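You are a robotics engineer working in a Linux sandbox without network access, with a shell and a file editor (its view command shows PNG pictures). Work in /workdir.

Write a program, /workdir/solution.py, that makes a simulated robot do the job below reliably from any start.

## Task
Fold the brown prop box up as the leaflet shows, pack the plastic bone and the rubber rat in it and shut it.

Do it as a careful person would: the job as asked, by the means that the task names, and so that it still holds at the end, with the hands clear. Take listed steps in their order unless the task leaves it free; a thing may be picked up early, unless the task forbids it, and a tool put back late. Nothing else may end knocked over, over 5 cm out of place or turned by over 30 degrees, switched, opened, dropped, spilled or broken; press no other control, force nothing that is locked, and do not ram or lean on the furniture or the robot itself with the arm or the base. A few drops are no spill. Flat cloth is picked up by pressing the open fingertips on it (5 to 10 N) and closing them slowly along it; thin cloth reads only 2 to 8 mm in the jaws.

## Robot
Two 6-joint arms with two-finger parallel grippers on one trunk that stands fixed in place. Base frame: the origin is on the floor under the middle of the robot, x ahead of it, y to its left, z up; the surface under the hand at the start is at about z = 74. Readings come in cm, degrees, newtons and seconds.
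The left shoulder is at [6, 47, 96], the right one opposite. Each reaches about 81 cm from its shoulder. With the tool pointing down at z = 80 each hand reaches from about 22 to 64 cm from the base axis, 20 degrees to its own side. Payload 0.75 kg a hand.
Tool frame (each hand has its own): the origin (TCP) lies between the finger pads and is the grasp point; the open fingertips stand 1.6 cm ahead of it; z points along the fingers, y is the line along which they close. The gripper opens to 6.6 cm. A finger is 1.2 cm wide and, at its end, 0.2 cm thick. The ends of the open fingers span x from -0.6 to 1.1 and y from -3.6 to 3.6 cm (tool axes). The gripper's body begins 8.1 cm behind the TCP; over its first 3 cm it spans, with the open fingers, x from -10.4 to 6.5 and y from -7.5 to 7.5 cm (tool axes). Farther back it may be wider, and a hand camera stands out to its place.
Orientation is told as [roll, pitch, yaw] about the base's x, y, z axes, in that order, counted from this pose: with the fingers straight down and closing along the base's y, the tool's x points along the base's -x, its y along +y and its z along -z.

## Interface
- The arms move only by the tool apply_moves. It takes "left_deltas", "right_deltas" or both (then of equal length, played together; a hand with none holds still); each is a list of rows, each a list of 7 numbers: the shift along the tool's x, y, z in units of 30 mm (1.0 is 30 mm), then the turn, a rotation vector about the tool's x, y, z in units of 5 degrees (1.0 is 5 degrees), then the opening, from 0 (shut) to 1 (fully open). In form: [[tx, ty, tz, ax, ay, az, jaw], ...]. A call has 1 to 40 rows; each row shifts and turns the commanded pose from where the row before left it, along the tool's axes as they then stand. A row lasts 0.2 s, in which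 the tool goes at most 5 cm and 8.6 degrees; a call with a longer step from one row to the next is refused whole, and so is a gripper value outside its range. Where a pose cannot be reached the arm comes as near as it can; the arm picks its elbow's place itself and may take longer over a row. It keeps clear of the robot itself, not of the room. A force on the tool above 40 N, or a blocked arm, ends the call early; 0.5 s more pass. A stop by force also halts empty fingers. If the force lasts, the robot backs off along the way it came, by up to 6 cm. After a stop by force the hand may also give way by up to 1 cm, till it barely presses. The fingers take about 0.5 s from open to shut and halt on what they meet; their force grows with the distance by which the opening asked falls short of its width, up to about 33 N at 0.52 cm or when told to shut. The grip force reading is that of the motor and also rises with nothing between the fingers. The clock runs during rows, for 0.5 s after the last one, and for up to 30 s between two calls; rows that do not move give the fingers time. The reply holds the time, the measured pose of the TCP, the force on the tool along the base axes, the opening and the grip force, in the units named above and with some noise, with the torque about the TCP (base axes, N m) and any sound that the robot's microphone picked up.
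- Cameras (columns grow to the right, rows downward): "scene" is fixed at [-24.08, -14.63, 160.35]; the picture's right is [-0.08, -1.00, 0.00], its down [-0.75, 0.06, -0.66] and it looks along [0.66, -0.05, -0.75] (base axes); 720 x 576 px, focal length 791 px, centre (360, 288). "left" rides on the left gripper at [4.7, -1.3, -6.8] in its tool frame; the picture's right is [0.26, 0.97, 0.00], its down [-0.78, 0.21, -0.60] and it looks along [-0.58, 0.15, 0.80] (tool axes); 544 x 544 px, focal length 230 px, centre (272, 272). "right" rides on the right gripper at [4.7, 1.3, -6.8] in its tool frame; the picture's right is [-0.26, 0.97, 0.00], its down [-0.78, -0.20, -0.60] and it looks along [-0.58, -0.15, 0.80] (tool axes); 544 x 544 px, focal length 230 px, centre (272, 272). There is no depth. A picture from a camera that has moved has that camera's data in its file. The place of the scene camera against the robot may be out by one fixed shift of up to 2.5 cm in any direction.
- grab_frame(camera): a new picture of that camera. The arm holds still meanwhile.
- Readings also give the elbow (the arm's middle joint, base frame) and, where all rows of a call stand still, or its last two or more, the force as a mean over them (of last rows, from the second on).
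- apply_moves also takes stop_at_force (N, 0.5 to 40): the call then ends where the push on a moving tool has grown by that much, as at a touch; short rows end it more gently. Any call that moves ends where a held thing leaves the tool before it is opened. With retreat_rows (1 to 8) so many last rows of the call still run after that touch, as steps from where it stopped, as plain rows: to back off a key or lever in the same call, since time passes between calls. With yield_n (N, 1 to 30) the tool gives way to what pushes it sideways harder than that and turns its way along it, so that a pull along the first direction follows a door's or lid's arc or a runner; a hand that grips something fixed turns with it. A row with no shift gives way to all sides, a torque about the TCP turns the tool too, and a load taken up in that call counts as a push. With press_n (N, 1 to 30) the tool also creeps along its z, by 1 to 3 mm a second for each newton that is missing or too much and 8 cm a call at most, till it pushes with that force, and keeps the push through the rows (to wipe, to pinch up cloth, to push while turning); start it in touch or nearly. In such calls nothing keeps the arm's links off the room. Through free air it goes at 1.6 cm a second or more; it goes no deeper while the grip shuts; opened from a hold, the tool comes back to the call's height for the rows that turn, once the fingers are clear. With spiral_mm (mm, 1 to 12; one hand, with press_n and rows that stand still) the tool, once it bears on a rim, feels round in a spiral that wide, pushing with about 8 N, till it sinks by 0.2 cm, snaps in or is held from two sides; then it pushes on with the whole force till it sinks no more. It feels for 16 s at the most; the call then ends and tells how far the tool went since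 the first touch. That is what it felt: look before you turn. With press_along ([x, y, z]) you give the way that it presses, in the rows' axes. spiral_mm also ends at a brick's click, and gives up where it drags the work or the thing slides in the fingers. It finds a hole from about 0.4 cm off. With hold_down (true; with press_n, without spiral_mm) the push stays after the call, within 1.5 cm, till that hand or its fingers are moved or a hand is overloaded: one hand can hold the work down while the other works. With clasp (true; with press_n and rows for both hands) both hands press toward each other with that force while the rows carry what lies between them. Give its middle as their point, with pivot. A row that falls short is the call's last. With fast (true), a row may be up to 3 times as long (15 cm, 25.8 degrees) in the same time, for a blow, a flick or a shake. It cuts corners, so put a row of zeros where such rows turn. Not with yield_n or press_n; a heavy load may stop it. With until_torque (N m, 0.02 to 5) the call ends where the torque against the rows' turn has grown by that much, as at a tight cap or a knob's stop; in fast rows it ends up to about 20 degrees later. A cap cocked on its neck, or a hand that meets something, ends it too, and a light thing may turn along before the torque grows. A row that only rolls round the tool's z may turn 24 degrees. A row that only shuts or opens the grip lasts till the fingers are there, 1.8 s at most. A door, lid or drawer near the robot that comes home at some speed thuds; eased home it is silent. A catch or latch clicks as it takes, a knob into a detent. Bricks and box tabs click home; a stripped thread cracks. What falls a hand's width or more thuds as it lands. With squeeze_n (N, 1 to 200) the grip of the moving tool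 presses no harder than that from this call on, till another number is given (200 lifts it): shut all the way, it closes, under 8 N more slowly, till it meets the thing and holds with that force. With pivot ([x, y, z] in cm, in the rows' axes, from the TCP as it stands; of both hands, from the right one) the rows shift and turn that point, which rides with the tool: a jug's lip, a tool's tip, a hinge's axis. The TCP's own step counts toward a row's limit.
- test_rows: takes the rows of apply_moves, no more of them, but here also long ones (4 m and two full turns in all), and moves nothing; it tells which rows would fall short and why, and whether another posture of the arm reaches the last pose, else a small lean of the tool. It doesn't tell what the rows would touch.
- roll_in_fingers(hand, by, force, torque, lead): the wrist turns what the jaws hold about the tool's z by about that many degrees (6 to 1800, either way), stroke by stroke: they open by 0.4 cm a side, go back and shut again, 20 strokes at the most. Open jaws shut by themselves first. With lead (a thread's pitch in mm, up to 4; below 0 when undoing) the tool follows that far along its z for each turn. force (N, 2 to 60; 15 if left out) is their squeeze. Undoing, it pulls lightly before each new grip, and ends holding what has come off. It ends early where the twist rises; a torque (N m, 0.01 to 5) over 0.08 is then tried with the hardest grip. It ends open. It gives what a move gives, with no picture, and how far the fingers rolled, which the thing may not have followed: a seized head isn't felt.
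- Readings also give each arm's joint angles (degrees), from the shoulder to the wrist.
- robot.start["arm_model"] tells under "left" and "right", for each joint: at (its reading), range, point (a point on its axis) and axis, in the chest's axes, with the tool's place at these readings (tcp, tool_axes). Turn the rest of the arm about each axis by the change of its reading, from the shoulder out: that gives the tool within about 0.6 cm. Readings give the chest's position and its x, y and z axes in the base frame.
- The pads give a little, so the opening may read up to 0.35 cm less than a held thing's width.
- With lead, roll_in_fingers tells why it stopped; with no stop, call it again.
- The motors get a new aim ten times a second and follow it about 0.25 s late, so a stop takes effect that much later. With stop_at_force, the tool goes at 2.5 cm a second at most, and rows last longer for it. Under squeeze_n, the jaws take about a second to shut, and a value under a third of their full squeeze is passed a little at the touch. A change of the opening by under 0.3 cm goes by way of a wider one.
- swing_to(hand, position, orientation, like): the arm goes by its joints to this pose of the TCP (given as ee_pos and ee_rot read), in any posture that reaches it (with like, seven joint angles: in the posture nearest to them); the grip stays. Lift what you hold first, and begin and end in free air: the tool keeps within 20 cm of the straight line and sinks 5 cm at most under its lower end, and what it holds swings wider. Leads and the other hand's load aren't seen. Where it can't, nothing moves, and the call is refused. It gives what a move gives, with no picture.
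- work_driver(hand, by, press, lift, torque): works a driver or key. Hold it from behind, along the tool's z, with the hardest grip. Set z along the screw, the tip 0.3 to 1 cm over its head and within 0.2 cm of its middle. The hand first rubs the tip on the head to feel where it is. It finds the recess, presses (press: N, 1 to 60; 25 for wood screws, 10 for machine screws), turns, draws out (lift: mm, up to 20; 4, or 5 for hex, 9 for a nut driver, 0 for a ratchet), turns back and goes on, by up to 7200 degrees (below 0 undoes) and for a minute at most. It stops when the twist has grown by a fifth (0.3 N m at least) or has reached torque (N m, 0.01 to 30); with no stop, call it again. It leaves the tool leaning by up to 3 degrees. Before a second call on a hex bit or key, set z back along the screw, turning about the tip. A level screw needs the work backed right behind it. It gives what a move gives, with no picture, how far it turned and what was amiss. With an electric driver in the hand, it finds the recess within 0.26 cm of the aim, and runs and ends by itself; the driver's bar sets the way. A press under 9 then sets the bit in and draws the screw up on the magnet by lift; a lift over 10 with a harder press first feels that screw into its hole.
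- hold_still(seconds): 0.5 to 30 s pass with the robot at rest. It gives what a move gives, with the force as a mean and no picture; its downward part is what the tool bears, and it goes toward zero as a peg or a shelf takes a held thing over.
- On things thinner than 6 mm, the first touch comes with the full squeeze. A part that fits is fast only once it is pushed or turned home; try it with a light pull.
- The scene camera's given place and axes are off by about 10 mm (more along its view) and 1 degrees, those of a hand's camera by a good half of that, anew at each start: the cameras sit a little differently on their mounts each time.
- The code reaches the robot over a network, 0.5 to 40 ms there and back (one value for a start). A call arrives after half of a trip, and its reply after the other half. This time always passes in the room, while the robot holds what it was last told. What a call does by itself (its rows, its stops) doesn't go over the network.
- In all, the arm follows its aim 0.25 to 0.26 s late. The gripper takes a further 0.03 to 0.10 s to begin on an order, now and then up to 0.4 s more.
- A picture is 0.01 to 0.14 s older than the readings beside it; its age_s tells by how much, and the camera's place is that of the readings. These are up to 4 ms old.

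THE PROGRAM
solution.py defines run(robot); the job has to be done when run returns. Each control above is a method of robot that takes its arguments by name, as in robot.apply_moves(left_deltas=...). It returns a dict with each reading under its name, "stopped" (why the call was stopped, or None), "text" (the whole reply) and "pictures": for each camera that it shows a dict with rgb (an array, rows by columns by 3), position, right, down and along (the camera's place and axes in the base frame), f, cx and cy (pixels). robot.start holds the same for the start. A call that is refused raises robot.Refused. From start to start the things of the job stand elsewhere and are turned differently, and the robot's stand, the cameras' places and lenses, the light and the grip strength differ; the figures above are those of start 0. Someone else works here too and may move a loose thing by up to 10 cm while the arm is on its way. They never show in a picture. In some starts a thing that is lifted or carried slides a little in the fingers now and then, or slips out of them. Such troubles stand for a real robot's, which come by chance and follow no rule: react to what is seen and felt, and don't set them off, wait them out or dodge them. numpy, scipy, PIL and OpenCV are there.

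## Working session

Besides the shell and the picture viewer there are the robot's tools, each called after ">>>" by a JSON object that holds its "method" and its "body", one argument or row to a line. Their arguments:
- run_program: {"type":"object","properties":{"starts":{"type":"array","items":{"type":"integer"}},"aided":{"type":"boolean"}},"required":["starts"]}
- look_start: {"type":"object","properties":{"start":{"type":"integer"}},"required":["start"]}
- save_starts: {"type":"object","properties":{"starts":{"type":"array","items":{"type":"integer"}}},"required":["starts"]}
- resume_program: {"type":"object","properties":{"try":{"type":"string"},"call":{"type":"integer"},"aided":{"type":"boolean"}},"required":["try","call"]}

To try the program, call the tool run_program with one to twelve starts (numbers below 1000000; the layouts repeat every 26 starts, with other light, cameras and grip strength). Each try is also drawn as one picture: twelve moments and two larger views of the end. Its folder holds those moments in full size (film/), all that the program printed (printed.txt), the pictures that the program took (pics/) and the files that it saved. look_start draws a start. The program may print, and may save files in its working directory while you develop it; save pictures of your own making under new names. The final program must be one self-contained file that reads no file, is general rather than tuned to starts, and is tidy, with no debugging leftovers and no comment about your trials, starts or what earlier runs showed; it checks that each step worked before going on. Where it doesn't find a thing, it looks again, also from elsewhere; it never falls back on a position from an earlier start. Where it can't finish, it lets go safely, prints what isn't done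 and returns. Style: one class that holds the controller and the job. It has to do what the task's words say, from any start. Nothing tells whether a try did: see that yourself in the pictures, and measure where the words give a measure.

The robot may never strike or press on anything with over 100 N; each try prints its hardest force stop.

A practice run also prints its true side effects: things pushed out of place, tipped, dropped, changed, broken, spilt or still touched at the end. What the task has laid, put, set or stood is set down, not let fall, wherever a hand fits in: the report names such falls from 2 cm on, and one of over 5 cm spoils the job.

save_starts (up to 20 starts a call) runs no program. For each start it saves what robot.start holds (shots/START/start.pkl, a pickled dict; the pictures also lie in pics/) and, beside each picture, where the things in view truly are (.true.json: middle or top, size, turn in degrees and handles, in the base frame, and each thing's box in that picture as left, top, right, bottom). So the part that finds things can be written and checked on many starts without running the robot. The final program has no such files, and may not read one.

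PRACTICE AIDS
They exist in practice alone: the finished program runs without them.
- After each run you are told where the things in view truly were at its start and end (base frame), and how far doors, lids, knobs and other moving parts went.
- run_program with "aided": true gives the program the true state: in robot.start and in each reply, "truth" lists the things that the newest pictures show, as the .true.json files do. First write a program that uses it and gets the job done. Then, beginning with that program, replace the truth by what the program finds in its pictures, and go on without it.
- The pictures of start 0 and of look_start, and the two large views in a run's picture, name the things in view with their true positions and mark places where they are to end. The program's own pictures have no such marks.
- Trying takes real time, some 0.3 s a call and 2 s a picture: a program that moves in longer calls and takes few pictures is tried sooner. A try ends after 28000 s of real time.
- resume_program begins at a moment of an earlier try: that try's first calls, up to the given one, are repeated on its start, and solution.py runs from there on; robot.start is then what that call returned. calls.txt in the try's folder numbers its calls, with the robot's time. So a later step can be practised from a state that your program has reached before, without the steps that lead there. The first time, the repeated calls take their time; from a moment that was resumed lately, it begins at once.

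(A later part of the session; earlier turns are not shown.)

```bash
cd /workdir; cat fin/d_ways.py fin/f_core.py fin/z_dev.py fin/x1.py tv3.py
```

```text
# ---------------------------------------------------------------- poses of the hand

@dataclass
class Way:
    """A place `p` for the tool's point `tip` and tool axes `R`, with the jaw opening (cm) and the push wanted there."""
    p: np.ndarray
    R: np.ndarray
    jaw: float = OPEN
    push: tuple = (0, 0, 0)
    rows: int = 1
    tip: tuple = tuple(TIP)

    @property
    def tcp(self):
        return self.p - self.R @ self.tip

    def shifted(self, offset, **changes):
        return replace(self, p=self.p + offset, **changes)

    def raised(self, height, **changes):
        return self.shifted(height * UP, **{'push': (0, 0, 0), 'rows': 1, **changes})

    def carried(self, origin, frame):
        return replace(self, p=origin + frame @ self.p, R=frame @ self.R, push=frame @ self.push)


# Balls (x, y, z, radius in tool axes) round the gripper's rail, motor, cameras and wrist, and round one finger
GRIPPER = np.array([(0, y, -9.8, 2.2) for y in (-5.8, -3, 0, 3, 5.8)]
                   + [(-9, 0, -13, 3.3), (-4.5, 0, -13, 2.5), (4.9, 0, -8.4, 2.1), (0, 0, -14, 3.8), (0, 0, -20, 4.5)])
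FINGER = np.array([(.25, .2, 1.1, .6), (.25, .5, -1.3, 1.3), (.25, .9, -4.8, 2.2)])
GRIPPER_CORNERS = np.array([(x, s * y, z) for x, y, z in ((-10.4, 2.5, -10.2), (6.5, 2, -7), (2, 7.5, -8.1), (-2, 7.5, -8.1))
                            for s in (1, -1)])


def hand_balls(tcp, tool, jaw):
    """Centres and radii of the balls round a hand, for any array of poses."""
    finger = FINGER + [0, jaw / 2, 0, 0]
    balls = np.vstack([GRIPPER, finger, finger * [1, -1, 1, 1]])
    return tcp[..., None, :] + balls[:, :3] @ np.swapaxes(tool, -1, -2), balls[:, 3]


def gap_between(ways, others):
    """The least distance between two hands, each in any of its poses."""
    (a, a_radii), (b, b_radii) = ((np.vstack(x), np.hstack(r)) for x, r in
                                  (zip(*(hand_balls(w.tcp, w.R, w.jaw) for w in group)) for group in (ways, others)))
    return (np.linalg.norm(a[:, None] - b, axis=-1) - a_radii[:, None] - b_radii).min()


def box_frame(pose):
    """Origin and axes of the box for any array of (x, y, yaw)."""
    return pose * [1, 1, 0] + TABLE_Z * UP, about(2, pose[..., 2])


# ---------------------------------------------------------------- the controller and the job

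class Stuck(Exception):
    """The job cannot go on."""


@dataclass
class Arm:
    q: np.ndarray               # the joint angles wanted
    sent: tuple                 # the pose last commanded
    jaw: float
    tip: tuple
    push: np.ndarray            # the force wanted, in base axes
    direction: np.ndarray       # the way each joint last went, which sets its friction
    bias: np.ndarray            # the learnt rest of each joint's lag
    bias_variance: np.ndarray


# The estimate: errors of both arms and of the scene camera, the box's x, y, yaw, and all fold angles
STATE = {'left': slice(0, 30), 'right': slice(30, 60), 'scene': slice(60, 66), 'box': slice(66, 69), 'folds': slice(69, 84)}
PARKED = {'left': (vec(21, 25, 103), about(2, -90) @ DOWN), 'right': (vec(29, -45, 104), DOWN)}


class BoxJob:
    def __init__(self, robot):
        self.robot, self.reply = robot, robot.start
        self.arms = {h: Arm(read_joints(h, self.reply), read_pose(h, self.reply), self.reply[h + '_grip_width'], tuple(TIP),
                            np.zeros(3), np.zeros(6), np.zeros(6), np.ones(6)) for h in HANDS}
        self.state = np.zeros(84)
        self.state[STATE['box']] = 42, -12, 0
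        self.doubt = np.diag(np.r_[ARM_ERROR, ARM_ERROR, [1.6] * 3, [.9] * 3, 12, 12, 25, [.2] * len(NAMES)] ** 2)
        self.colours = {}       # the table's colour as each camera sees it
        self.room = None        # distance to whatever may stand in an arm's way, over the floor plan
        self.table = None       # distance to the edge of the free table top
        self.items = {}         # (x, y, yaw) of the things still on the table
        self.heard = ''

    # ------------------------------------------------------------ driving the soft arms

    def call(self, control, **arguments):
        self.reply = getattr(self.robot, control)(**arguments)
        self.heard += ' '.join(line for line in self.reply['text'].split('\n') if line.startswith('heard'))
        return self.reply

    def wait(self, seconds):
        self.call('hold_still', seconds=seconds)

    def width(self, hand):
        return self.reply[hand + '_grip_width']

    def next_row(self, hand, share=1.):
        """A row to the aim at which the arm, with its sag and friction, rests where wanted and pushes as wanted."""
        arm = self.arms[hand]
        tcp, tool, axes, points = forward(hand, arm.q)
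        load = gravity_torque(tcp, tool, axes, points)[0] - 6.5
        trail, push = arm.direction * (FRICTION + [0, .1 * load, 0, 0, 0, 0]), share * arm.push
        if push.any():      # friction reads as force too: keep the two together under the robot's force stop
            friction = np.linalg.lstsq(np.hstack([cross(axes, tcp - points) / 100, axes]), trail * STIFFNESS, rcond=None)[0][:3]
            shares = np.arange(1, .6, -.04)
            felt = np.linalg.norm(friction + shares[:, None] * push, axis=1)
            push = push * shares[np.argmax(felt < max(43, felt.min() + 1.5))]
        strain = cross(axes, tcp + tool @ arm.tip - points) / 100 @ push / STIFFNESS
        tcp, tool = forward(hand, arm.q + trail + strain + arm.bias - [0, .39 + .22 * load, .05, 0, 0, 0])[:2]
        position, frame = arm.sent
        shift, spin = frame.T @ (tcp - position), rotvec(frame.T @ tool)
        scale = 1 / max(1, np.linalg.norm(shift) / 4.8, np.linalg.norm(spin) / 8.4)
        arm.sent = position + frame @ shift * scale, frame @ turn(spin * scale)
        return [float(x) for x in (*(shift * scale / 3), *(spin * scale / 5), np.clip(arm.jaw / OPEN, 0, 1))]

    def play(self, hand, steps, learn=True, retries=2, smooth=False, **options):
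        """Go through steps of (joint angles, push, jaw); after a stop, go on from there.  True if all were done."""
        arm, done = self.arms[hand], 0
        for _ in range(retries + 1):
            start = read_joints(hand, self.reply)
            at, run, rows, owner = arm.q if np.linalg.norm(arm.push) > 5 else start, np.zeros(6), [], []
            for i in range(done, len(steps)):
                change = steps[i][0] - at
                going = (change * arm.direction > 0) | (abs(change) > .12)
                direction = np.where(going, np.sign(change), arm.direction)
                run, at = (direction == arm.direction) * run + going * abs(change), np.where(going, steps[i][0], at)
                reverses, arm.direction = (abs(direction - arm.direction) * FRICTION).max() > .9, direction
                if reverses and not smooth:
                    rows.append(self.next_row(hand))
                arm.q, arm.push, arm.jaw = steps[i]
                rows.append(self.next_row(hand))
                owner += [i] * (len(rows) - len(owner))
            rows.append(self.next_row(hand))
            for first in range(0, len(rows), 40):
                stopped = self.call('apply_moves', **{hand + '_deltas': rows[first:first + 40]}, **options)['stopped']
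                if stopped:
                    break
            if not stopped:
                break
            row = re.search(r'row (\d+)', stopped)
            done = owner[min(len(owner) - 1, first + (int(row.group(1)) - 1 if row else 0))]
            self.resume(hand, steps[done][0] - (steps[done - 1][0] if done else start))
        else:
            return False
        lag = arm.q - read_joints(hand, self.reply)
        if 'out of reach' in self.reply['text']:
            self.resume(hand, np.zeros(6))
            return abs(lag).max() < 3
        gripping = self.reply[hand + '_grip_force'] > 8 and self.width(hand) > .1
        if np.linalg.norm(arm.push) < 8 and not gripping and (learn or arm.push.any()):
            noise = vec(.15, .17, .3, .6, .3, .8) ** 2 + arm.push.any() * vec(1.2, .5, .3, 1, .8, .5) ** 2
            variance = arm.bias_variance + .03 * noise
            gain = variance / (variance + noise) * (run > .7)
            arm.bias, arm.bias_variance = arm.bias + gain * np.clip(lag, -2, 2), variance * (1 - gain) + .01
        return True

    def resume(self, hand, heading):
        """A stop leaves both arms aimed where they stand: take that up, and press again with a hand that holds."""
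        for h, arm in self.arms.items():
            arm.sent, arm.bias, arm.bias_variance = read_pose(h, self.reply), np.zeros(6), np.ones(6)
        arm = self.arms[hand]
        arm.q, arm.push, arm.direction = read_joints(hand, self.reply), np.zeros(3), np.zeros(6)
        arm.bias = np.clip(1.25 * heading, -FRICTION, FRICTION)
        for h in HANDS:
            if self.arms[h].push.any():
                self.call('apply_moves', **{h + '_deltas': [self.next_row(h, share) for share in (.3, .6, .8, 1, 1)]})

    def solve(self, hand, way, near=None):
        """Motor angles that truly bring the tool to a pose given in the box frame, or None."""
        goal = way.carried(*self.frame())
        tcp, tool = goal.tcp, goal.R
        for _ in range(2):
            q = joints_for(hand, tcp, tool, near)
            if q is None:
                return None
            real_tcp, real_tool, _ = true_pose(hand, q, self.state[STATE[hand]])
            tcp, tool = tcp + goal.tcp - real_tcp, goal.R @ real_tool.T @ tool
        q = joints_for(hand, tcp, tool, near)
        return None if q is None or joint_margin(q) < 1 else q

    def in_box(self, way):
        origin, frame = self.frame()
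        return way.carried(-frame.T @ origin, frame.T)

    def here(self, hand, measured=False):
        """The hand's pose in the box frame: as wanted, or as read."""
        arm = self.arms[hand]
        tcp, tool, _ = true_pose(hand, read_joints(hand, self.reply) if measured else arm.q, self.state[STATE[hand]])
        return self.in_box(Way(tcp + tool @ arm.tip, tool, arm.jaw, arm.push, tip=arm.tip))

    def move(self, hand, *ways, step=2, **options):
        """Go in straight lines through poses given in the box frame."""
        arm, frame, steps = self.arms[hand], self.frame()[1], []
        arm.tip = ways[0].tip
        last, q = self.here(hand), arm.q
        for way in ways:
            spin, more = rotvec(way.R @ last.R.T), np.subtract(way.push, last.push)
            count = int(np.ceil(max(way.rows, np.linalg.norm(way.p - last.p) / step, np.linalg.norm(spin) / 5,
                                    np.linalg.norm(more) / 4) - 1e-3))
            for t in np.arange(1, count + 1) / count:
                q = self.solve(hand, replace(way, p=last.p + t * (way.p - last.p), R=turn(t * spin) @ last.R), q)
                if q is None:
                    raise Stuck(f'the {hand} hand cannot reach its work')
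                steps.append((q, (frame @ (last.push + t * more)).round(6), last.jaw + t * (way.jaw - last.jaw)))
            last = way
        return self.play(hand, steps, **options)

    # ------------------------------------------------------------ free air

    def arm_margin(self, hand, tcp, tool, jaw=OPEN, reach=57):
        """How far (cm, roughly) any array of poses in the base frame is from the arm's limits and from obstacles."""
        q, elbow, stretch = inverse(hand, tcp, tool)
        corners = tcp[..., None, :] + GRIPPER_CORNERS @ np.swapaxes(tool, -1, -2)
        trunk = np.maximum(corners[..., 0] - 19, corners[..., 2] - 86).min(-1)
        margins = [joint_margin(q) / 4 - 1, (q[..., 4] - 12) / 4, reach - stretch, trunk, (corners[..., 2].min(-1) - TABLE_Z) * 3]
        if self.room is not None:
            balls, radii = hand_balls(tcp, tool, jaw)
            forearm = elbow[..., None, :] + (balls[..., len(GRIPPER) - 1, :] - elbow)[..., None, :] * np.arange(4)[:, None] / 4
            margins += [(floor_plan(self.room, balls) - radii).min(-1), floor_plan(self.room, forearm).min(-1) - 4]
        return np.min(margins, 0), q

    def card_points(self):
        """Points all over the box as it now stands, in the base frame."""
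        origin, frame = self.frame()
        return origin + box_points(self.state[STATE['folds']]) @ frame.T

    def air_margin(self, hand, poses, jaw):
        """The margin of poses (TCP, axes) that are to touch nothing: not the box, the things or the other hand."""
        tcp, tool = (np.array(x) for x in zip(*poses))
        balls, radii = hand_balls(tcp, tool, jaw)
        card = self.card_points()
        other = HANDS[hand == 'left']
        other_balls, other_radii = hand_balls(*forward(other, self.arms[other].q)[:2], self.arms[other].jaw)
        margins = [self.arm_margin(hand, tcp, tool, jaw, 60)[0] + 2,
                   (balls[..., 2] - radii).min(-1) - TABLE_Z - 3.5,
                   (np.linalg.norm(balls[:, :, None] - other_balls, axis=-1) - radii[:, None] - other_radii).min((1, 2)) - 2,
                   (cKDTree(card).query(balls)[0] - radii).min(-1) - 1]
        return np.min(margins, 0)

    def swing(self, hand, goal, jaw, **options):
        """Go to joint angles by the route that keeps best clear: direct, higher up, or drawn back."""
        arm = self.arms[hand]

        def detour(q, lift, pull):
            tcp, tool = forward(hand, q)[:2]
            return joints_for(hand, tcp + lift * UP - pull * unit((tcp - SHOULDER[hand]) * [1, 1, 0]), tool, q)

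        def spread(route):
            stops, path = [arm.q, *route, goal], []
            for a, b in zip(stops, stops[1:]):
                (p0, r0), (p1, r1) = forward(hand, a)[:2], forward(hand, b)[:2]
                count = 1 + int(max(abs(b - a).max() / 6, np.linalg.norm(p1 - p0) / 3.5, np.linalg.norm(rotvec(r0.T @ r1)) / 6.5))
                path += [a + (b - a) * t for t in np.arange(1, count + 1) / count]
            return path

        home = joints_for(hand, *PARKED[hand])
        detours = [[]] + [[detour(arm.q, *d), detour(goal, *d)] for d in ((6, 0), (13, 3), (6, 10), (13, 18))]
        detours += [[detour(arm.q, 8, 4), home, detour(goal, 8, 4)], [home]]
        ends = min(1, self.air_margin(hand, [forward(hand, q)[:2] for q in (arm.q, goal)], jaw).min() - .3)
        best = -np.inf, None
        for route in detours:
            if best[0] < ends and all(q is not None for q in route):
                path = spread(route)
                margin = self.air_margin(hand, [forward(hand, q)[:2] for q in path], jaw).min()
                if margin > best[0] + .2:
                    best = margin, path
        return self.play(hand, [(q, np.zeros(3), jaw) for q in best[1]], smooth=True, **options)

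    def travel(self, hand, way, **options):
        goal = self.solve(hand, way)
        if goal is None:
            raise Stuck(f'the {hand} hand cannot reach its work')
        self.arms[hand].tip = way.tip
        return self.swing(hand, goal, way.jaw, **options)

    def park(self, hand):
        goal = joints_for(hand, *PARKED[hand])
        if abs(goal - self.arms[hand].q).max() > 3:
            self.swing(hand, goal, OPEN)

    def draw_back(self, hand):
        """From the start pose: straight back towards the trunk before anything else."""
        tcp, tool = forward(hand, self.arms[hand].q)[:2]
        back = vec(min(tcp[0], PARKED[hand][0][0] + 4), tcp[1], max(tcp[2], 101))
        for position, axes in ((back, tool), (back, PARKED[hand][1])):
            self.move(hand, self.in_box(Way(position, axes, tip=(0, 0, 0))), step=3.5, smooth=True)
        self.park(hand)

    # ------------------------------------------------------------ keeping track of the box

    def frame(self):
        return box_frame(self.state[STATE['box']])

    def angle(self, name):
        return self.state[STATE['folds']][INDEX[name]]

    def spread(self, part):
        return np.sqrt(np.diag(self.doubt)[STATE[part]])

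    def disturbed(self, shift=1.2, spin=3., **_):
        """The box has been touched: it may have slid, and its creases may have crept."""
        folds = self.state[STATE['folds']]
        self.doubt[66:, 66:] += np.diag(np.r_[shift, shift, spin, np.where(folds > 3, 1.2, .15)] ** 2)

    def expect(self, name, angle, spread):
        i = STATE['folds'].start + INDEX[name]
        self.state[i], self.doubt[i], self.doubt[:, i] = angle, 0, 0
        self.doubt[i, i] = spread ** 2

    def shoot(self, camera):
        picture = self.robot.grab_frame(camera=camera)['pictures'][camera]
        return camera, picture, None if camera == 'scene' else read_joints(camera, self.reply)

    def camera(self, name, picture, q):
        """A camera's true axes (rows) and place in the base frame, and how they depend on the estimate."""
        error = self.state[STATE[name]]
        axes, eye = np.array([picture[k] for k in ('right', 'down', 'along')], float).T, np.array(picture['position'], float)
        if name == 'scene':
            axes, eye, jacobian = turn(error[3:]) @ axes, eye + error[:3], np.eye(6)
        else:
            read_tcp, read_tool = forward(name, q)[:2]
            tcp, tool, jacobian = true_pose(name, q, error)
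            axes, eye = tool @ turn(error[9:12]) @ read_tool.T @ axes, tcp + tool @ (read_tool.T @ (eye - read_tcp) + error[6:9])
            jacobian[:3] += np.radians(cross(jacobian[3:].T, eye - tcp).T)
            jacobian[:3, 6:9] = jacobian[3:, 9:12] = tool
        u, _, vt = np.linalg.svd(axes)
        return (u @ vt).T, eye, jacobian

    def view(self, shot):
        """A shot, prepared, with its camera in the base frame but heights counted from the table."""
        name, picture, _ = shot
        axes, eye, _ = self.camera(*shot)
        view = prepare(picture, self.colours.get(name, np.zeros(3)))
        view.axes, view.eye = axes, eye - TABLE_Z * UP
        if name not in self.colours:
            rays = view.rays(np.moveaxis(np.indices(view.tint.shape)[::-1], 0, -1))
            ground = view.eye[:2] - rays[..., :2] * view.eye[2] / np.minimum(rays[..., 2:], -.01)
            where = (ground[..., 0] > 28) & (np.linalg.norm(ground - self.state[STATE['box']][:2] + [0, 6], axis=-1) < 28)
            colour = table_colour(picture['rgb'], where) if where.sum() > 5000 else None
            if colour is None:
                return None
            self.colours[name] = colour
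            return self.view(shot)
        return view

    def update(self, shot):
        """Fit the box to a shot and correct the whole estimate by it.  False if the fit is poor."""
        known, view = shot[0] in self.colours, self.view(shot)
        if view is None:
            return False
        axes, eye, jacobian = self.camera(*shot)
        state, folds = self.state.copy(), self.state[STATE['folds']].copy()

        def from_box():
            origin, frame = box_frame(state[STATE['box']])
            view.axes, view.eye = axes @ frame, frame.T @ (eye - origin)
            return origin, frame

        origin, frame = from_box()
        shift, _, spin = self.spread('box')
        if shift > 3.5:
            found = search_box(view, folds, min(2.5 * shift, 32), min(3 * spin, 72))
            state[STATE['box']] += *(frame[:2, :2] @ found[:2]), found[2]
            origin, frame = from_box()
        link = np.zeros((6 + len(NAMES), len(state)))
        link[:6, STATE[shot[0]]], link[6:, STATE['folds']] = jacobian, np.eye(len(NAMES))
        link[[0, 1, 5], [66, 67, 68]], link[:3, 68] = -1, -np.radians(cross(UP, eye - origin))
        link[:6] = np.kron(np.eye(2), frame.T) @ link[:6]
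        prior = link @ self.doubt @ link.T + np.diag(np.r_[[.05] * 3, [.1] * 3, [.3] * len(NAMES)] ** 2)
        change, left, hits, share = self.fit(view, folds, prior)
        if hits < 40 or share < .65:
            if not known:
                del self.colours[shot[0]]
            return False
        gain = self.doubt @ link.T @ np.linalg.inv(prior)
        self.state, self.doubt = state + gain @ change, self.doubt - gain @ (prior - left) @ gain.T
        self.doubt = (self.doubt + self.doubt.T) / 2
        return True

    fit = staticmethod(fit_box)

    def look(self, camera):
        return self.update(self.shoot(camera))


# ================================================================ development only
import pickle, time, os, traceback
cv2.setNumThreads(1)
np.set_printoptions(precision=2, suppress=True, linewidth=200)
STD=('clock','ee_pos','ee_rot','force','torque','grip_width','grip_force','joint angles','elbow','chest position','chest axes','mean force')
def V(v,d=1): return '('+','.join(f'{x+0:.{d}f}' for x in np.round(v,d)+0.)+')'
def short(n): return ''.join(w[0] for w in n.split())
class Dev(BoxJob):
    def __init__(s,robot):
        super().__init__(robot); s.out=open('log.txt','w'); s.calls=0; s.T={}; s.shots=[]; s.note(robot.start); s.t0=time.time()
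    def say(s,*a): print(f'#{s.calls}',*a,file=s.out,flush=True)
    def note(s,r):
        for t in r.get('truth',[]): s.T[t['name'].replace('brown prop box ','')]=t
    def call(s,control,**k):
        r=super().call(control,**k); s.calls+=1; s.note(r)
        extra=[l for l in r['text'].split('\n') if l.split(':')[0].replace('left_','').replace('right_','') not in STD and 'allow a turn' not in l and 'stops so far' not in l]
        extra=' '.join(extra).replace('stopped: ','').replace('the force on the tool passed its limit','F').replace(' hand','').replace('out of reach, approached as far as the arm can','OUT').split('(the readings')[0].split('; the commanded')[0]
        if extra: s.say('  !',extra[:130],*[V(s.here(h,True).p) for h in HANDS if h+'_deltas' in k])
        return r
    def shoot(s,camera):
        r=s.robot.grab_frame(camera=camera); s.calls+=1; s.note(r); s.seen=[t['name'].replace('brown prop box ','') for t in r.get('truth',[])]
        shot=(camera,r['pictures'][camera],None if camera=='scene' else read_joints(camera,s.reply)); s.shot_no=s.calls
        pic={k:v for k,v in shot[1].items() if k!='rgb'}; pic['rgb']=cv2.imencode('.png',shot[1]['rgb'])[1]
        pickle.dump(dict(shot=(camera,pic,shot[2]),state=s.state.copy(),doubt=s.doubt.astype(np.float64),colours=dict(s.colours),T=dict(s.T),items=dict(s.items)),open(f'shot{s.calls:03d}.pkl','wb'))
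        return shot
    def fit(s,view,folds,prior):
        r=fit_box(view,folds,prior); s.last_fit=r; s.scanned=np.flatnonzero(np.diag(prior)[6:]>16); return r
    def errors(s):
        b=s.T.get('brown prop box'); f=s.state[STATE['folds']]; sd=s.spread('folds'); x=s.state[STATE['box']]
        e='' if not b else 'e'+V([*(x[:2]-b['centre'][:2]),wrap(x[2]-b['yaw']-180)])
        tr=lambda n:s.T[n]['now'] if n in s.T else np.nan
        return V(x,0)+e+' '+' '.join(f"{short(n)}={f[i]:.0f}~{sd[i]:.0f}"+(f'/{tr(n):.0f}' if n in s.T else '') for i,n in enumerate(NAMES) if i in s.scanned or abs(f[i]-tr(n))>5)
    def update(s,shot):
        s.last_fit=(0,0,0,0); s.scanned=[]; ok=super().update(shot)
        s.say('  look',shot[0][0],'ok' if ok else 'BAD',f'{s.last_fit[2]} {s.last_fit[3]:.2f}',s.errors()); return ok
    def store(s):
        d={k:v for k,v in s.__dict__.items() if k not in('robot','reply','out','plans','quality')}; d['arms']={h:vars(a) for h,a in s.arms.items()}
        pickle.dump(d,open(f'state{s.calls}.pkl','wb'))
    def load(s,f):
        s.__dict__.update(pickle.load(open(f,'rb'))); s.arms={h:Arm(**a) for h,a in s.arms.items()}
def run(robot):
    s=Dev(robot)
    try:
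        s.draw_back('right'); s.draw_back('left'); s.look('scene')
        for x,y,tilt,flip in((37,-42,-25,1),(39,-25,0,1),(40,-12,20,1),(40,-4,42,1),(37,-8,32,-1)):
            R=aim(lean(90,tilt),vec(-flip,0,0)); q=joints_for('right',vec(x,y,104),R)
            s.say(q); s.swing('right',q,OPEN); s.look('right')
        s.park('right'); s.store()
    except Exception: s.say(traceback.format_exc())
from solution import *
import glob,sys
def load(d):
    s=BoxJob.__new__(Dev); s.out=open('/dev/null','w'); shots=[]
    for f in sorted(glob.glob(d+'/shot*.pkl'))[:6]:
        e=pickle.load(open(f,'rb')); c,p,q=e['shot']; p['rgb']=cv2.imdecode(p['rgb'],1); shots.append((c,p,q)); s.state,s.doubt,s.colours,s.T=e['state'],e['doubt'],e['colours'],e['T']
    return s,shots
if __name__=='__main__':
    rows=[]
    for d in sys.argv[1:]:
        s,shots=load(d); t=[]
        for sh in shots:
            v=s.view(sh)
            im=table_grid(v,sh[1]['rgb'],vec(55,-15),60,.4)[::-1,::-1].copy()
            for x in range(0,110,10):
                for y in range(-70,50,10): cv2.circle(im,(int((45-y)/.4),int((115-x)/.4)),2 if y==0 or x==50 else 1,(255,0,0),-1)
            t.append(im)
        rows.append(np.hstack(t))
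    cv2.imwrite('v/a.png',np.vstack(rows)[...,::-1])
```

```bash
cd /workdir/dev; cat ops.py ops3.py ops4.py ops5.py ops6.py
```

```text
BODY=np.array([(-10.4,2.5,-10.2),(-10.4,-2.5,-10.2),(6.5,2,-7),(6.5,-2,-7),(2,7.5,-8.1),(-2,7.5,-8.1),(2,-7.5,-8.1),(-2,-7.5,-8.1)])
UP=A(0,0,1); CORNER=A(1.1,0,1.7)
class Flap:
    def __init__(s,b,h,hinge,u,t,L,lam=22,cs=1):
        s.b,s.h,s.h0,s.u,s.t,s.L,s.lam,s.cs=b,h,A(*hinge,0),A(*u,0),A(*t,0),L,lam,cs
    def R(s,phi):
        f=np.radians(phi); c=s.u*np.cos(f)+UP*np.sin(f); l=np.radians(s.lam)
        z=(s.u*np.sin(f)-UP*np.cos(f))*np.cos(l)+s.t*np.sin(l); R=aim(z,c)
        return (R if s.cs*R[:,0]@s.t<0 else aim(z,-c)),c
    def way(s,ui,z,phi,w,cmd=None,F=0,n=None):
        R,c=s.R(phi)
        return Way(s.h0+s.u*ui+UP*z+c*w/2,R,F=(0,0,-F),jaw=np.clip((w if cmd is None else cmd)/6.59,0,1),pt=CORNER if s.cs>0 else A(-.6,0,1.7),n=n)
    def width(s,ui,phi,al):
        a,f=np.radians([al,phi]); return (s.L*np.cos(a)-ui)*np.cos(f)+(s.L*np.sin(a)-.15)*np.sin(f)
    def stroke(s,ui,al0,phi0,phi1,F,bite):
        a=np.radians(al0); r0=A(s.L*np.cos(a)-ui,s.L*np.sin(a)-.15); f=np.radians(phi0); hgt=r0@[-np.sin(f),np.cos(f)]
        out=[]
        for phi in np.r_[phi0+3,np.linspace(phi0+7,phi1,int((phi1-phi0-7)/5)+2)]:
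            al=np.arange(0,120,.5); f=np.radians(phi); hh=-(s.L*np.cos(np.radians(al))-ui)*np.sin(f)+(s.L*np.sin(np.radians(al))-.15)*np.cos(f)
            al=al[np.argmin(abs(hh-hgt)+(al>phi+80))]; w=s.width(ui,phi,al); out.append(s.way(ui,.3,phi,w,w-bite,F))
        return out,al,w
    def fold(s,sq=6,F=9,top=40,ui=-.55):
        b,h=s.b,s.h; mv=lambda w,**k:b.mv(**{h:w},**k); w0=s.L-ui; W=min(6.55,w0+1.3)
        b.swing(**{h:s.way(ui-.25,7,-4.5,W)}); mv(s.way(ui-.25,1.5,-4.5,W))
        mv([s.way(ui-.25,.4,-4.5,W,F=3,n=3),s.way(ui-.25,.4,-4.5,w0,F=3,n=3)],tag='touch')
        ui2=ui-.25
        mv([s.way(ui2,.3,-2.7,w0,F=F,n=2),s.way(ui2,.3,-2.7,w0,w0-.6,F,n=1),s.way(ui2,.3,-2.7,w0,w0-.6,F,n=3)],squeeze_n=sq,tag='bite')
        s.h0=s.h0+s.u*(ui2-ui)
        al=0; phi0=-2.7
        for k in range(2):
            ws,al,w=s.stroke(ui,al,phi0,top,F,.6); mv(ws,tag=f'stroke{k} a{al:.0f} w{w:.1f}')
            al-=21; w=s.width(ui,0,al); phi0=0
            mv([s.way(ui,.3,top,W,F=F,n=3),s.way(ui,.3,0,W,F=F)],tag='back')
            if k==0: mv([s.way(ui,.3,0,w,w-.6,F,n=4),s.way(ui,.3,0,w,w-.6,F,n=3)],tag=f'rebite w{w:.1f}')
        mv([s.way(ui,.3,0,w,F=F,n=4),s.way(ui,.3,8,w/2,F=F/2,n=4),s.way(-.15,.5,0,.3,0,n=4),s.way(-.15,.5,0,.3,0,n=3)],squeeze_n=12,tag='pinch')
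    def bend(s,phi,hold=0):
        b,h=s.b,s.h; mv=lambda w,**k:b.mv(**{h:w},**k)
        P=lambda f,w=.3,c=0,n=None:s.way(-.35*np.sin(np.radians(f))-w/2*np.cos(np.radians(f)),.15+.35*np.cos(np.radians(f))-w/2*np.sin(np.radians(f)),f,w,c,n=n)
        mv([P(0,n=5),P(0,n=2),P(phi/2),P(phi),P(phi,n=2)],learn=0,tag=f'bend{phi}')
        if hold: b.wait(hold)
        f=max(0,phi-20); mv([P(f),s.way(-2,1.5,0,4,n=5),s.way(-2,1.5,0,4,n=2)],learn=0,tag='let go')
    def leave(s): s.b.mv(**{s.h:s.way(-2,8,0,4)})
def begin_right(robot,n=6):
    b=Ctl(robot); b.start_est()
    b.travel('left',PARK['left'],rot([0,0,0])); b.calibrate('right',n)
    b.travel('right',PARK['right'],rot([0,0,0])); b.pic('scene'); b.store(); b.say('BEGIN')
    return b
def score(b,h,ways):
    o,F=b.E.box(); m=99; near=None
    for w in ways:
        R=F@w.R; q=ik(h,o+F@w.p-R@(TIP if w.pt is None else w.pt),R,near)
        if q is None: return -99
        near=q; m=min(m,margin(q),q[4]-15,(q[2]-52)*.7); B=o+F@w.p+(BODY-(TIP if w.pt is None else w.pt))@R.T
        m=min(m,6*np.maximum(B[:,0]-19,B[:,2]-86).min(),6*(B[:,2]-75).min())
    return m
def best_flap(b,h,hg,u,t,L,ss,lams):
    c=[Flap(b,h,A(*hg)+A(*t)*s,u,A(*t)*sg,L,lam,cs) for s in ss for sg in (1,-1) for lam in lams for cs in (1,-1)]
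    sc=[score(b,h,[f.way(-.6,.3,p,6.5) for p in range(-5,41,9)]+[f.way(-2,8,0,4)]) for f in c]; f=c[int(np.argmax(sc))]
    b.say('FLAP',hg,f.h0,f.t,f.lam,f.cs,round(max(sc))); return f
def cs_(a): a=np.radians(a); return A(np.cos(a),np.sin(a))
def M(b,h,w,**k): return b.mv(**{h:w},**{'tag':'-',**k})
def st(b,h): k,b.low=b.low,1; return f"F{V(b.E.box()[1].T@b.last[h+'_force'],0)}g{b.last[h+'_grip_force']:.0f}"+(f'k{k:.1f}' if k<1 else '')
def rest(b,t): b.last=b.r.hold_still(seconds=t); b.note(b.last); b.calls+=1
def gap(f,ui,phi,al,L=None):
    """opening at which the outer finger touches the panel"""
    c=cs_(phi); up=cs_(phi+90); P=np.linspace(0,L or f.L,50)[:,None]*cs_(al)+.15*cs_(al-90)-[ui,.1]
    ok=P@up>min(0,(P@up).max()-.01); return (P[ok]@(c-.06*up)).max()
def over(f,ui,z=9,W=6.59):
    f.b.sync(); f.b.swing(**{f.h:f.way(ui,z,0,W)},tag='-'); f.b.pic(f.h); f.b.sync()
def seat(f,ui,al,W,F):
    M(f.b,f.h,[f.way(ui,f.L*cs_(al)[1]+1.5,1,W),f.way(ui,1.2,1,W)]); M(f.b,f.h,[f.way(ui,.2,1,W,F=3,n=3),f.way(ui,.2,0 if al>12 else -2.3,W,F=F,n=4)])
def lift(f,name,ui=-.8,sq=10,F=20,top=42,turn=3.5,goal=27,to=130,hold=0,tries=5):
    """friction strokes, then the jaws close on the panel"""
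    b,h=f.b,f.h; out=f'lift {name}'
    for k in range(tries):
        b.sync(); al=b.ang(name); p0=0 if al>12 else -2.3; w0=f.width(ui,p0,al); W=min(6.59,w0+.9); c=w0-1.6
        seat(f,ui,al,W,F)
        M(b,h,[f.way(ui,.2,p0,w0,w0,F,n=3),f.way(ui,.2,p0,w0,c,F,n=1),f.way(ui,.2,p0,w0,c,F,n=5)],squeeze_n=sq,step=9); w1=b.wd(h)
        M(b,h,[f.way(ui,.2,p0+3,w0,c,F,n=3),f.way(ui,.2,top,w0-.3,c,F*.8)],turn=turn); a=b.ang(name); w=b.wd(h)
        out+=f' [{al:.0f} w{w1-w0:.1f},{w-w0:.1f} {a:.0f} d{b.shift()@f.u:.1f}{st(b,h)}]'
        if al>goal and a>top+22: break
        M(b,h,[f.way(ui,.2,top,w,F=F*.8,n=1),f.way(ui,.2,top,W,F=F*.8,n=4),f.way(ui,.2,top/2,W,F=F/2),f.way(ui,1.2,top/2,W,n=3),f.way(ui,4,0,W)],learn=0)
    else: b.say(out); return False
    As=np.linspace(a,to,10); P=lambda a,phi=top,k=1,F=F*.8:f.way(ui,.2,phi,max(.3,gap(f,ui,phi,a)),max(0,gap(f,ui,phi,a)-.3*k),F)
    M(b,h,[P(x) for x in As],squeeze_n=30,learn=0); out+=f' shut {b.ang(name):.0f} d{b.shift()@f.u:.1f}{st(b,h)}'
    if hold: rest(b,hold)
    r=.6*(b.ang(name)-14); W=gap(f,ui,0,r)+1.2
    M(b,h,[P(x,np.interp(x,[r,95,to],[0,5,top]),0) for x in np.linspace(to,r,12)]+[f.way(ui,.2,0,W,F=F/2,n=3)],learn=0); M(b,h,[f.way(ui,1,0,W,n=3),f.way(ui,7,0,W)])
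    b.say(f'#{b.calls}',out,'->',b.angles()); return True
def fold(f,name,ui,table,F=18,sq=30,hold=0,marks=2):
    """table: (panel angle, roll, force)"""
    b,h=f.b,f.h; b.sync(); a0=b.ang(name); W=min(6.59,gap(f,ui,0,a0)+1)
    seat(f,ui,a0,W,F)
    T=np.array([(a0,0,F)]+[t for t in table if t[0]>a0+4]); out=f'fold {name} {ui:.1f} {a0}:'
    def P(a,k=1):
        phi=np.interp(a,T[:,0],T[:,1]); w=min(6.59,gap(f,ui,phi,a)); return f.way(ui,.2,phi,w,max(0,w-.2*k),np.interp(a,T[:,0],T[:,2])*(1 if k else .8))
    As=np.linspace(a0,T[-1,0],int((T[-1,0]-a0)/5)+2)
    for part in np.array_split(As,marks):
        r=M(b,h,[P(a) for a in part],squeeze_n=sq,learn=0); out+=f" {part[-1]:.0f}:{b.ang(name):.0f}{st(b,h)}d{b.shift()@f.u:.1f}z{b.where(h,f.way(0,0,0,0).pt)[2]-P(part[-1]).p[2]:.1f}"
        if r['stopped']: break
    if hold: rest(b,hold)
    M(b,h,[P(a,0) for a in As[::-2] if .6*(b.ang(name)-14)-3<a<=part[-1]]+[f.way(ui,.2,0,W,F=F/2,n=3)],learn=0); M(b,h,[f.way(ui,1,0,W,n=3),f.way(ui,7,0,W)])
    b.say(f'#{b.calls}',out,'->',b.angles())
SWEEP=np.array([(-50,34,10,0,6.55),(-15,45,9.5,-1.5,6.5),(15,53,8,-4,6.5),(45,67,7,-8,6.45),(75,85,8,-15,5.5),(105,104,9,-25,4.2),(125,112,10,-27,3),(140,123,12,-27,2.05),(150,128,13,-27,1.5)])
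def ear_ways(sx,sy,flip):
    S=A(sx,sy,1); p=S*[8.15-2.2,8.33-4.33,0]
    def way(a,z=.2,F=0,n=None):
        az,roll,ln,w=[np.interp(a,SWEEP[:,0],SWEEP[:,i]) for i in range(1,5)]
        c,l,up=(RZ(az)@RY(-roll)@RX(ln)).T*S
        return Way(p+UP*(z+.6*abs(l[2]))+c*w/2,aim(-up,c*flip),F=(0,0,-F),jaw=w/6.59,pt=A(.25,0,1.65),n=n)
    return way
def sweep(b,h,sx,sy,name,F=14,end=140,hold=0):
    b.sync(); As=np.r_[-50,np.arange(-15,end,7.5),end]
    sc,w=max([(score(b,h,[w(-50,8)]+[w(a) for a in As[::3]]),w) for fl in(1,-1) for w in [ear_ways(sx,sy,fl)]],key=lambda x:x[0])
    b.swing(**{h:w(-50,9)},tag='-'); b.pic(h); b.sync(); out=f'sweep {name} {sc:.0f}'
    M(b,h,[w(-50,6),w(-50,1.2)]); M(b,h,[w(-50,F=3,n=3),w(-50,F=F,n=3)])
    for part in np.array_split(As,3):
        M(b,h,[w(a,F=F) for a in part],squeeze_n=25,learn=0); out+=f" {part[-1]:.0f}:{b.ang(name):.0f}{st(b,h)}{b.angles().split(' B')[1]}"
    if hold: rest(b,hold)
    M(b,h,[w(a,F=F*.7) for a in As[::-2] if a>60],learn=0); M(b,h,[w(60,1,n=4),w(60,8)])
    b.say(f'#{b.calls}',out,'->',b.ang(name),b.angles())
def shove(b,h,p,d,F=7):
    """drag the blank by a fingertip at p (box frame) by d (base frame)"""
    b.sync(); o,Fb=b.E.box(); p=A(*p,0); d=Fb.T@A(*d,0); c=[]
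    for az in range(0,360,30):
        for tilt in(8,20,32):
            v=Fb.T@unit([*(o+Fb@p-shoulder(h))[:2],0]); R=aim(v*np.sin(np.radians(tilt))-UP*np.cos(np.radians(tilt)),A(*cs_(az),0))
            W=lambda q,z,F=0,n=None,R=R:Way(q+UP*z,R,F=(0,0,-F),jaw=0,pt=A(.25+.8*np.sign(R[2,0]*-1)*(abs(R[2,0])>.05),0,1.68),n=n)
            c.append((min(15,score(b,h,[W(p,8),W(p,0),W(p+d,0),W(p+d,8)]))-tilt*.1-abs(R[2,0])*5,W))
    sc,W=max(c,key=lambda x:x[0]); b.swing(**{h:W(p,8)},tag='-'); M(b,h,W(p,1.2)); M(b,h,[W(p,.2,3,3),W(p,.2,F,2),W(p+d,.2,F)],step=1.2); M(b,h,[W(p+d,1,n=3),W(p+d,8)])
    b.say(f'#{b.calls} shove {V(p)} {V(d)} {sc:.0f}',b.angles()); b.sync()
def place(b,x,y,p=(0,0)): shove(b,'right',p,A(x,y)-b.T['brown prop box']['centre'][:2])
def grid(n):
    P=np.array(PANELS[n][3]); G=np.mgrid[P[:,0].min():P[:,0].max():.15,P[:,1].min():P[:,1].max():.15].reshape(2,-1).T
    G=G[[cv2.pointPolygonTest(P.astype(np.float32),tuple(map(float,g)),False)>=0 for g in G]]
    G=np.vstack([G]+[np.linspace(P[i-1],P[i],60) for i in range(len(P))]); return np.vstack([np.c_[G,0*G[:,0]+z] for z in(-.15,.15)])
GRID={n:grid(n) for n in PANELS}
def cloud(names,ang):
    T=panel_frames(ang); return np.vstack([GRID[n]@T[n][0].T+T[n][1] for n in names])
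def touch(P,c,up,pts):
    Q=(pts-P)@np.array([np.cross(up,c),c,up]).T; out=np.maximum(-Q[:,2],abs(Q[:,0])-.6-.39*Q[:,2]).clip(0,None)
    return (Q[:,1]-.07*Q[:,2]-4*out).max()
def ear_way(sx,sy,nm,rho,th,flip,lam,D,roll=4.5):
    S=A(sx,sy,1); P=A(8.15,8.33,0)+rho*A(*cs_(90+th),0); D=np.array(D)
    def way(e,z=.2,F=0,n=None,extra=0):
        az=e+np.interp(e,D[:,0],D[:,1]); w=5
        for i in range(2):
            c,lf,up=(RZ(az)@RY(-max(roll,np.degrees(.25/max(w,2))))@RX(-lam)).T*S
            w=touch(S*P+UP*(.3+.6*abs(lf[2])),c,up,cloud([nm],{nm:e,nm.split()[0]+' side':88}))
        w=np.clip(w+extra,0,6.59)
        return Way(S*P+UP*(z+.6*abs(lf[2]))+c*w/2,aim(-up,c*flip),F=(0,0,-F),jaw=w/6.59,pt=A(.25,0,1.65),n=n)
    return way
STG=[dict(rho=4.8,th=80,D=[(0,25),(70,8)],lam=(0,10,-10,20)),dict(rho=4.6,th=152,D=[(33,22),(60,32),(100,25),(145,5)],lam=(20,10,27))]
def ear(b,h,sx,sy,F=9,hold=5,stg=STG,ends=(74,148),marks=3):
    b.sync(); nm='left' if sx>0 else 'right'; name=f"{nm} {'front' if sy>0 else 'back'} ear"; e0=b.ang(name); X=3
    plans=[]
    for fl in(1,-1):
        p=[]
        for g,(a,c) in zip(stg,((0,ends[0]),(33,ends[-1])) if len(ends)>1 else ((70,ends[0]),)):
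            p.append(max([(min(10,score(b,h,[w(a,6,extra=X)]+[w(x) for x in np.linspace(a,c,5)]))-i*.5,w) for i,lam in enumerate(g['lam']) for w in [ear_way(sx,sy,name,g['rho'],g['th'],fl,lam,g['D'])]],key=lambda x:x[0]))
        plans.append((min(x[0] for x in p),[x[1] for x in p]))
    sc,ws=max(plans,key=lambda x:x[0]); w=ws[0]
    b.swing(**{h:w(e0,9,extra=X)},tag='-'); b.pic(h); b.sync(); out=f'ear {name} {sc:.0f}'
    M(b,h,[w(e0,6,extra=X),w(e0,1.2,extra=X)])
    for w,e1 in zip(ws,ends):
        e0=b.ang(name); out+=f' | {e0:.0f}'
        M(b,h,[w(e0,1.2,extra=X),w(e0,F=3,n=3,extra=X),w(e0,F=F,n=3,extra=X)])
        for part in np.array_split(np.linspace(e0,e1,int((e1-e0)/6)),marks):
            M(b,h,[w(a,F=F) for a in part],squeeze_n=15,learn=0); out+=f" {part[-1]:.0f}:{b.ang(name):.0f}/{b.ang(nm+' side'):.0f}{st(b,h)[-7:].split(')')[-1]}{b.angles().split(' B')[1]}"
        if hold and e1>100: rest(b,hold)
        r=.6*(e1-14)-4
        M(b,h,[w(a,F=F*.7) for a in np.linspace(e1,r,5)]+[w(r,F=F/2,extra=1,n=2),w(r,1.2,n=3,extra=1)],learn=0); b.sync()
    M(b,h,w(r,8,extra=1))
    b.say(f'#{b.calls}',out,'->',b.ang(name),b.angles())
_ang=Ctl.ang
Ctl.ang=lambda s,n:_ang(s,'wall top')+_ang(s,'inner wall') if n=='roll' else _ang(s,n)
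def curl(b,fold2=True):
    f=best_flap(b,'right',(0,13.9),(0,1),(1,0),4.92,(0,),(0,6)); over(f,-1)
    if not lift(f,'roll',ui=-1.1,sq=9,F=18,hold=5,goal=17): return False
    if fold2: fold(f,'roll',max(-4.3,4.9*cs_(b.ang('roll'))[0]-5.9),[(85,5,12),(100,25,12),(120,36,14),(140,36,14),(153,32,14)],F=12,hold=5,marks=3)
SPH=np.array([(0,y,-9.8,2.2) for y in(-5.8,-3,0,3,5.8)]+[(-9,0,-13,3.3),(-4.5,0,-13,2.5),(4.9,0,-8.4,2.1),(0,0,-14,3.8),(0,0,-20,4.5),(0,0,-5,2.6)])
def sph(w): return w.p+(SPH[:,:3]-(TIP if w.pt is None else w.pt))@w.R.T
def apart(w,ws): return min((np.linalg.norm(sph(w)[:,None]-sph(x),axis=2)-SPH[:,3]-SPH[:,3:]).min() for x in ws)
def stretch(b,h,ws):
    o,F=b.E.box(); return max(np.linalg.norm(o+F@sph(w)[9]-shoulder(h)) for w in ws)
def holder(b,h,p,others,tilts=(8,15,22),zc=6):
    p=A(*p); c=[]
    for tilt in tilts:
      for az in range(0,360,30):
        v=A(*cs_(az),0)
        for yaw in range(0,360,30):
            R=aim(v*np.sin(np.radians(tilt))-UP*np.cos(np.radians(tilt)),A(*cs_(yaw),0))
            W=lambda z,F=(0,0,0),n=None,d=(0,0,0),R=R:Way(p+UP*z+d,R,F=F,jaw=0,pt=A(.25-.6*np.clip(R[2,0]*8,-1,1),0,1.68),n=n)
            m=min(3,apart(W(0),others),(sph(W(0))[:-1,2]-SPH[:-1,3]).min()-zc+1,(53-stretch(b,h,[W(0)]))/2)
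            c.append((m-tilt*.01,W))
    c=sorted(c,key=lambda x:-x[0])[:60]; m,W=max([(min(m,score(b,h,[W(9),W(0)])/4),W) for m,W in c],key=lambda x:x[0]); b.say('holder',round(m,1)); return W
def hold(b,h,W,F):
    b.swing(**{h:W(11)},tag='-'); M(b,h,W(1.2)); M(b,h,[W(.2,(0,0,-3),3),W(.2,(0,0,-F),4)],tag='hold')
def unhold(b,h,W): M(b,h,[W(.2,n=4),W(1.5,n=3),W(11)])
def roll(b,k=.9,FH=22,ph=50,X0=0):
    b.sync(); h='left'; t0=b.ang('roll')
    def mk(fl,lam):
        def way(y,z,phi,w=6.59,cmd=None,F=(0,0),n=None):
            c=A(0,-cs_(phi)[0],cs_(phi)[1]); up=A(0,cs_(phi)[1],cs_(phi)[0]); l=lam*np.interp(phi,[15,ph],[1,.2]); up=up*cs_(l)[0]-A(cs_(l)[1],0,0)
            return Way(A(X0,y,z)+c*w/2,aim(-up,c*fl),F=(0,*F),jaw=np.clip((w if cmd is None else cmd)/6.59,0,1),pt=A(.25,0,1.65),n=n)
        return way
    KEY=lambda w:[w(21,5,ph),w(15,.3,ph),w(8.8,3,ph),w(8.8,2,0,1),w(8.8,9,0,3)]
    sc,w=max([(min(8,score(b,h,KEY(w)),2*(55-stretch(b,h,KEY(w))))-lam*.1-3*(w(9,2,0).R[0,0]<0),w) for fl in(1,-1) for lam in(0,8,16,24) for w in[mk(fl,lam)]],key=lambda x:x[0])
    W=holder(b,'right',(0,-3,0),KEY(w)); hold(b,'right',W,FH); b.sync()
    def on(f,a,**kw):
        p=A(8.67,.15)+a*cs_(f)+.15*cs_(f-90); Mo=k*min(f,14+.4*(f-14)); return w(p[0],max(p[1],.25),ph,F=Mo/a*cs_(f+90)+[-2*(f<30),0],**kw)
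    b.swing(left=w(21,9,ph),tag=f'roll {sc:.0f}'); b.pic(h); b.sync()
    M(b,h,[w(21,5,ph),w(16.5,1,ph)]); M(b,h,[w(15.5,.2,ph,F=(0,-3),n=3),w(14,.2,ph,F=(-1,-3),n=3),w(13.4,.25,ph,F=(-3,0),n=3)],tag='plough')
    for fs in((10,20,30),(45,60),(75,85,92)): M(b,h,[on(f,np.interp(f,[0,30,90],[4.6,4,3.6]),n=2) for f in fs],tag=f'f{fs[-1]}')
    d=b.shift(); out=[]
    def vee(t,z,l,sq=0):
        T=panel_frames({'front wall':90,'wall top':t/2,'inner wall':t/2})['inner wall']; q=(T[0]@[0,14.24+l,-.15]+T[1])[1:]-[8.82,z]
        phi=max(0,np.degrees(np.arctan2(q[1],-q[0]))); ww=min(6.59,np.hypot(*q) if phi>0 else -q[0])
        return w(8.82+d[1],z,phi,ww,ww-sq,F=(-k*np.interp(t,[100,150],[11,4]),-np.interp(t,[100,150],[0,4])),n=2)
    M(b,h,[vee(t,3.4,3.2) for t in(t0-5,t0+10,100,110)],squeeze_n=33,tag='vee110')
    M(b,h,[vee(t,np.interp(t,[110,150],[3.4,2.2]),3.2) for t in(120,130,140,150)],tag='vee150')
    M(b,h,[vee(t,2.2,3.2,s) for t,s in((160,.1),(170,.2),(180,.5),(180,1),(180,1))],tag='vee180')
    rest(b,3)
    M(b,h,[w(8.82+d[1],2.2,0,1,0,n=3),w(9.6+d[1],2.2,0,3,n=4),w(9.6+d[1],9,0,3)],tag='open'); b.swing(left=w(14,14,20,3),tag='-'); unhold(b,'right',W); b.say(b.angles(True))

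def wing(b,name,hg,u,L,top=172,hold=6):
    f=best_flap(b,'right',hg,u,(u[1],u[0]),L,(0,),(0,8,16)); over(f,-1)
    if not lift(f,name,ui=-.8,sq=8,F=16,hold=0,goal=22): return False
    fold(f,name,max(-4.3,L*cs_(b.ang(name))[0]-5.9),[(85,8,12),(100,26,12),(125,36,12),(150,35,12),(top,24,12)],F=12,hold=hold,marks=2)
def wings(b):
    wing(b,'left lid wing',(7.7,-23.3),(1,0),3.98,166); wing(b,'lid flap',(0,-29.7),(0,-1),3.95,174,10); wing(b,'right lid wing',(-7.7,-23.3),(-1,0),3.98,166)
def inward(b,h,p):
    o,F=b.E.box(); return -F.T@unit([*(o+F@p-shoulder(h))[:2],0])
def seat(f,ui,al,W,F,p0=None):
    p0=-np.degrees(.22/max(3,f.width(ui,0,al)))*(al<12) if p0 is None else p0
    w=lambda z,k=0,**kw:(lambda y:(setattr(y,'p',y.p-k*inward(f.b,f.h,y.p)),y)[1])(f.way(ui,z,p0,W,**kw))
    M(f.b,f.h,[w(f.L*cs_(al)[1]+1.5,.3),w(1.2,.3),w(.2,F=3,n=3),w(.2,F=F,n=4)])
def stroke(f,name,sq=10,F=18,top=42,to=None,hold=4,clear=.65,deep=-2.4):
    b,h=f.b,f.h; b.sync(); al=b.ang(name); ui=max(deep,f.L*cs_(al)[0]+clear+.2*(al<8)-6.59)
    w0=f.width(ui,0,al); p0=-np.degrees(.22/w0)*(al<12); w0=f.width(ui,p0,al); W=min(6.59,w0+1)
    seat(f,ui,al,W,F,p0)
    M(b,h,[f.way(ui,.2,p0,w0,w0,F,n=3),f.way(ui,.2,p0,w0,w0-1.2,F,n=1),f.way(ui,.2,p0,w0,w0-1.2,F,n=5)],squeeze_n=sq,step=9); w1=b.wd(h)
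    h0=f.L*cs_(al)[1]; ws=[]
    for phi in np.r_[p0+2,p0+4,np.linspace(p0+7,top,11)]:
        a=phi+np.degrees(np.arcsin(min(.95,(h0-ui*cs_(phi)[1])/f.L))); w=f.width(ui,phi,a); ws.append(f.way(ui,.2,phi,w,max(0,w-1.2),F*np.interp(phi,[10,top],[1,.8]),n=1))
    M(b,h,ws); a1=b.ang(name); out=f'[{al:.0f} ui{ui:.1f} w{w1-w0:.1f},{b.wd(h)-w:.1f} {a1:.0f}/{a:.0f} d{b.shift()@f.u:.1f}{st(b,h)}'
    P=lambda a,phi=top,k=1,F=F*.8:f.way(ui,.2,phi,np.clip(gap(f,ui,phi,a),.3,6.59),max(0,gap(f,ui,phi,a)-.3*k),F)
    if to and a>top+42:
        M(b,h,[P(x) for x in np.linspace(a,to,8)],squeeze_n=22,learn=0); out+=f' shut {b.ang(name):.0f} d{b.shift()@f.u:.1f}{st(b,h)}'; a=to
    if hold: rest(b,hold)
    r=.55*(a-25); W=min(6.59,gap(f,ui,0,r)+1.2)
    if a>90: ws=[P(x,np.interp(x,[r,90,a],[0,5,top]),-1) for x in np.linspace(a,r,12)]
    else: ws=[f.way(ui,.2,top,w,F=F*.8,n=1),f.way(ui,.2,top,W,F=F*.8,n=4),f.way(ui,.2,top/2,W,F=F/2)]
    M(b,h,ws+[f.way(ui,.2,top/2*(a<=90),W,F=F/2,n=2),f.way(ui,1.2,top/2*(a<=90),W,n=3),f.way(ui,6,0,W)],learn=0)
    b.say(f'#{b.calls}',name,out,'] ->',b.angles())
TAB=[(85,5,12),(100,25,12),(120,36,14),(140,36,14),(153,32,14)]
def crease(f,name,goal,T=TAB,n=8,**kw):
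    b=f.b; over(f,-1)
    for k in range(n):
        a=b.ang(name)
        if a>=goal: return True
        if a<55: stroke(f,name,to=min(125,goal*1.67+14),**kw)
        else: fold(f,name,max(-4.3,f.L*cs_(a)[0]-5.8),T,F=12,hold=6,marks=2)
def curl(b): crease(best_flap(b,'right',(0,13.9),(0,1),(1,0),4.92,(0,),(12,17)),'roll',72,sq=11,F=20)
def wing(b,name,hg,u,L,top,goal): crease(best_flap(b,'right',hg,u,(u[1],u[0]),L,(0,),(12,18)),name,goal,[(85,8,12),(100,26,12),(125,36,12),(150,35,12),(top,24,12)],sq=11,F=20,n=6)
def wings(b):
    wing(b,'left lid wing',(7.7,-23.3),(1,0),3.98,160,80); wing(b,'lid flap',(0,-29.7),(0,-1),3.95,174,95); wing(b,'right lid wing',(-7.7,-23.3),(-1,0),3.98,160,80)
```

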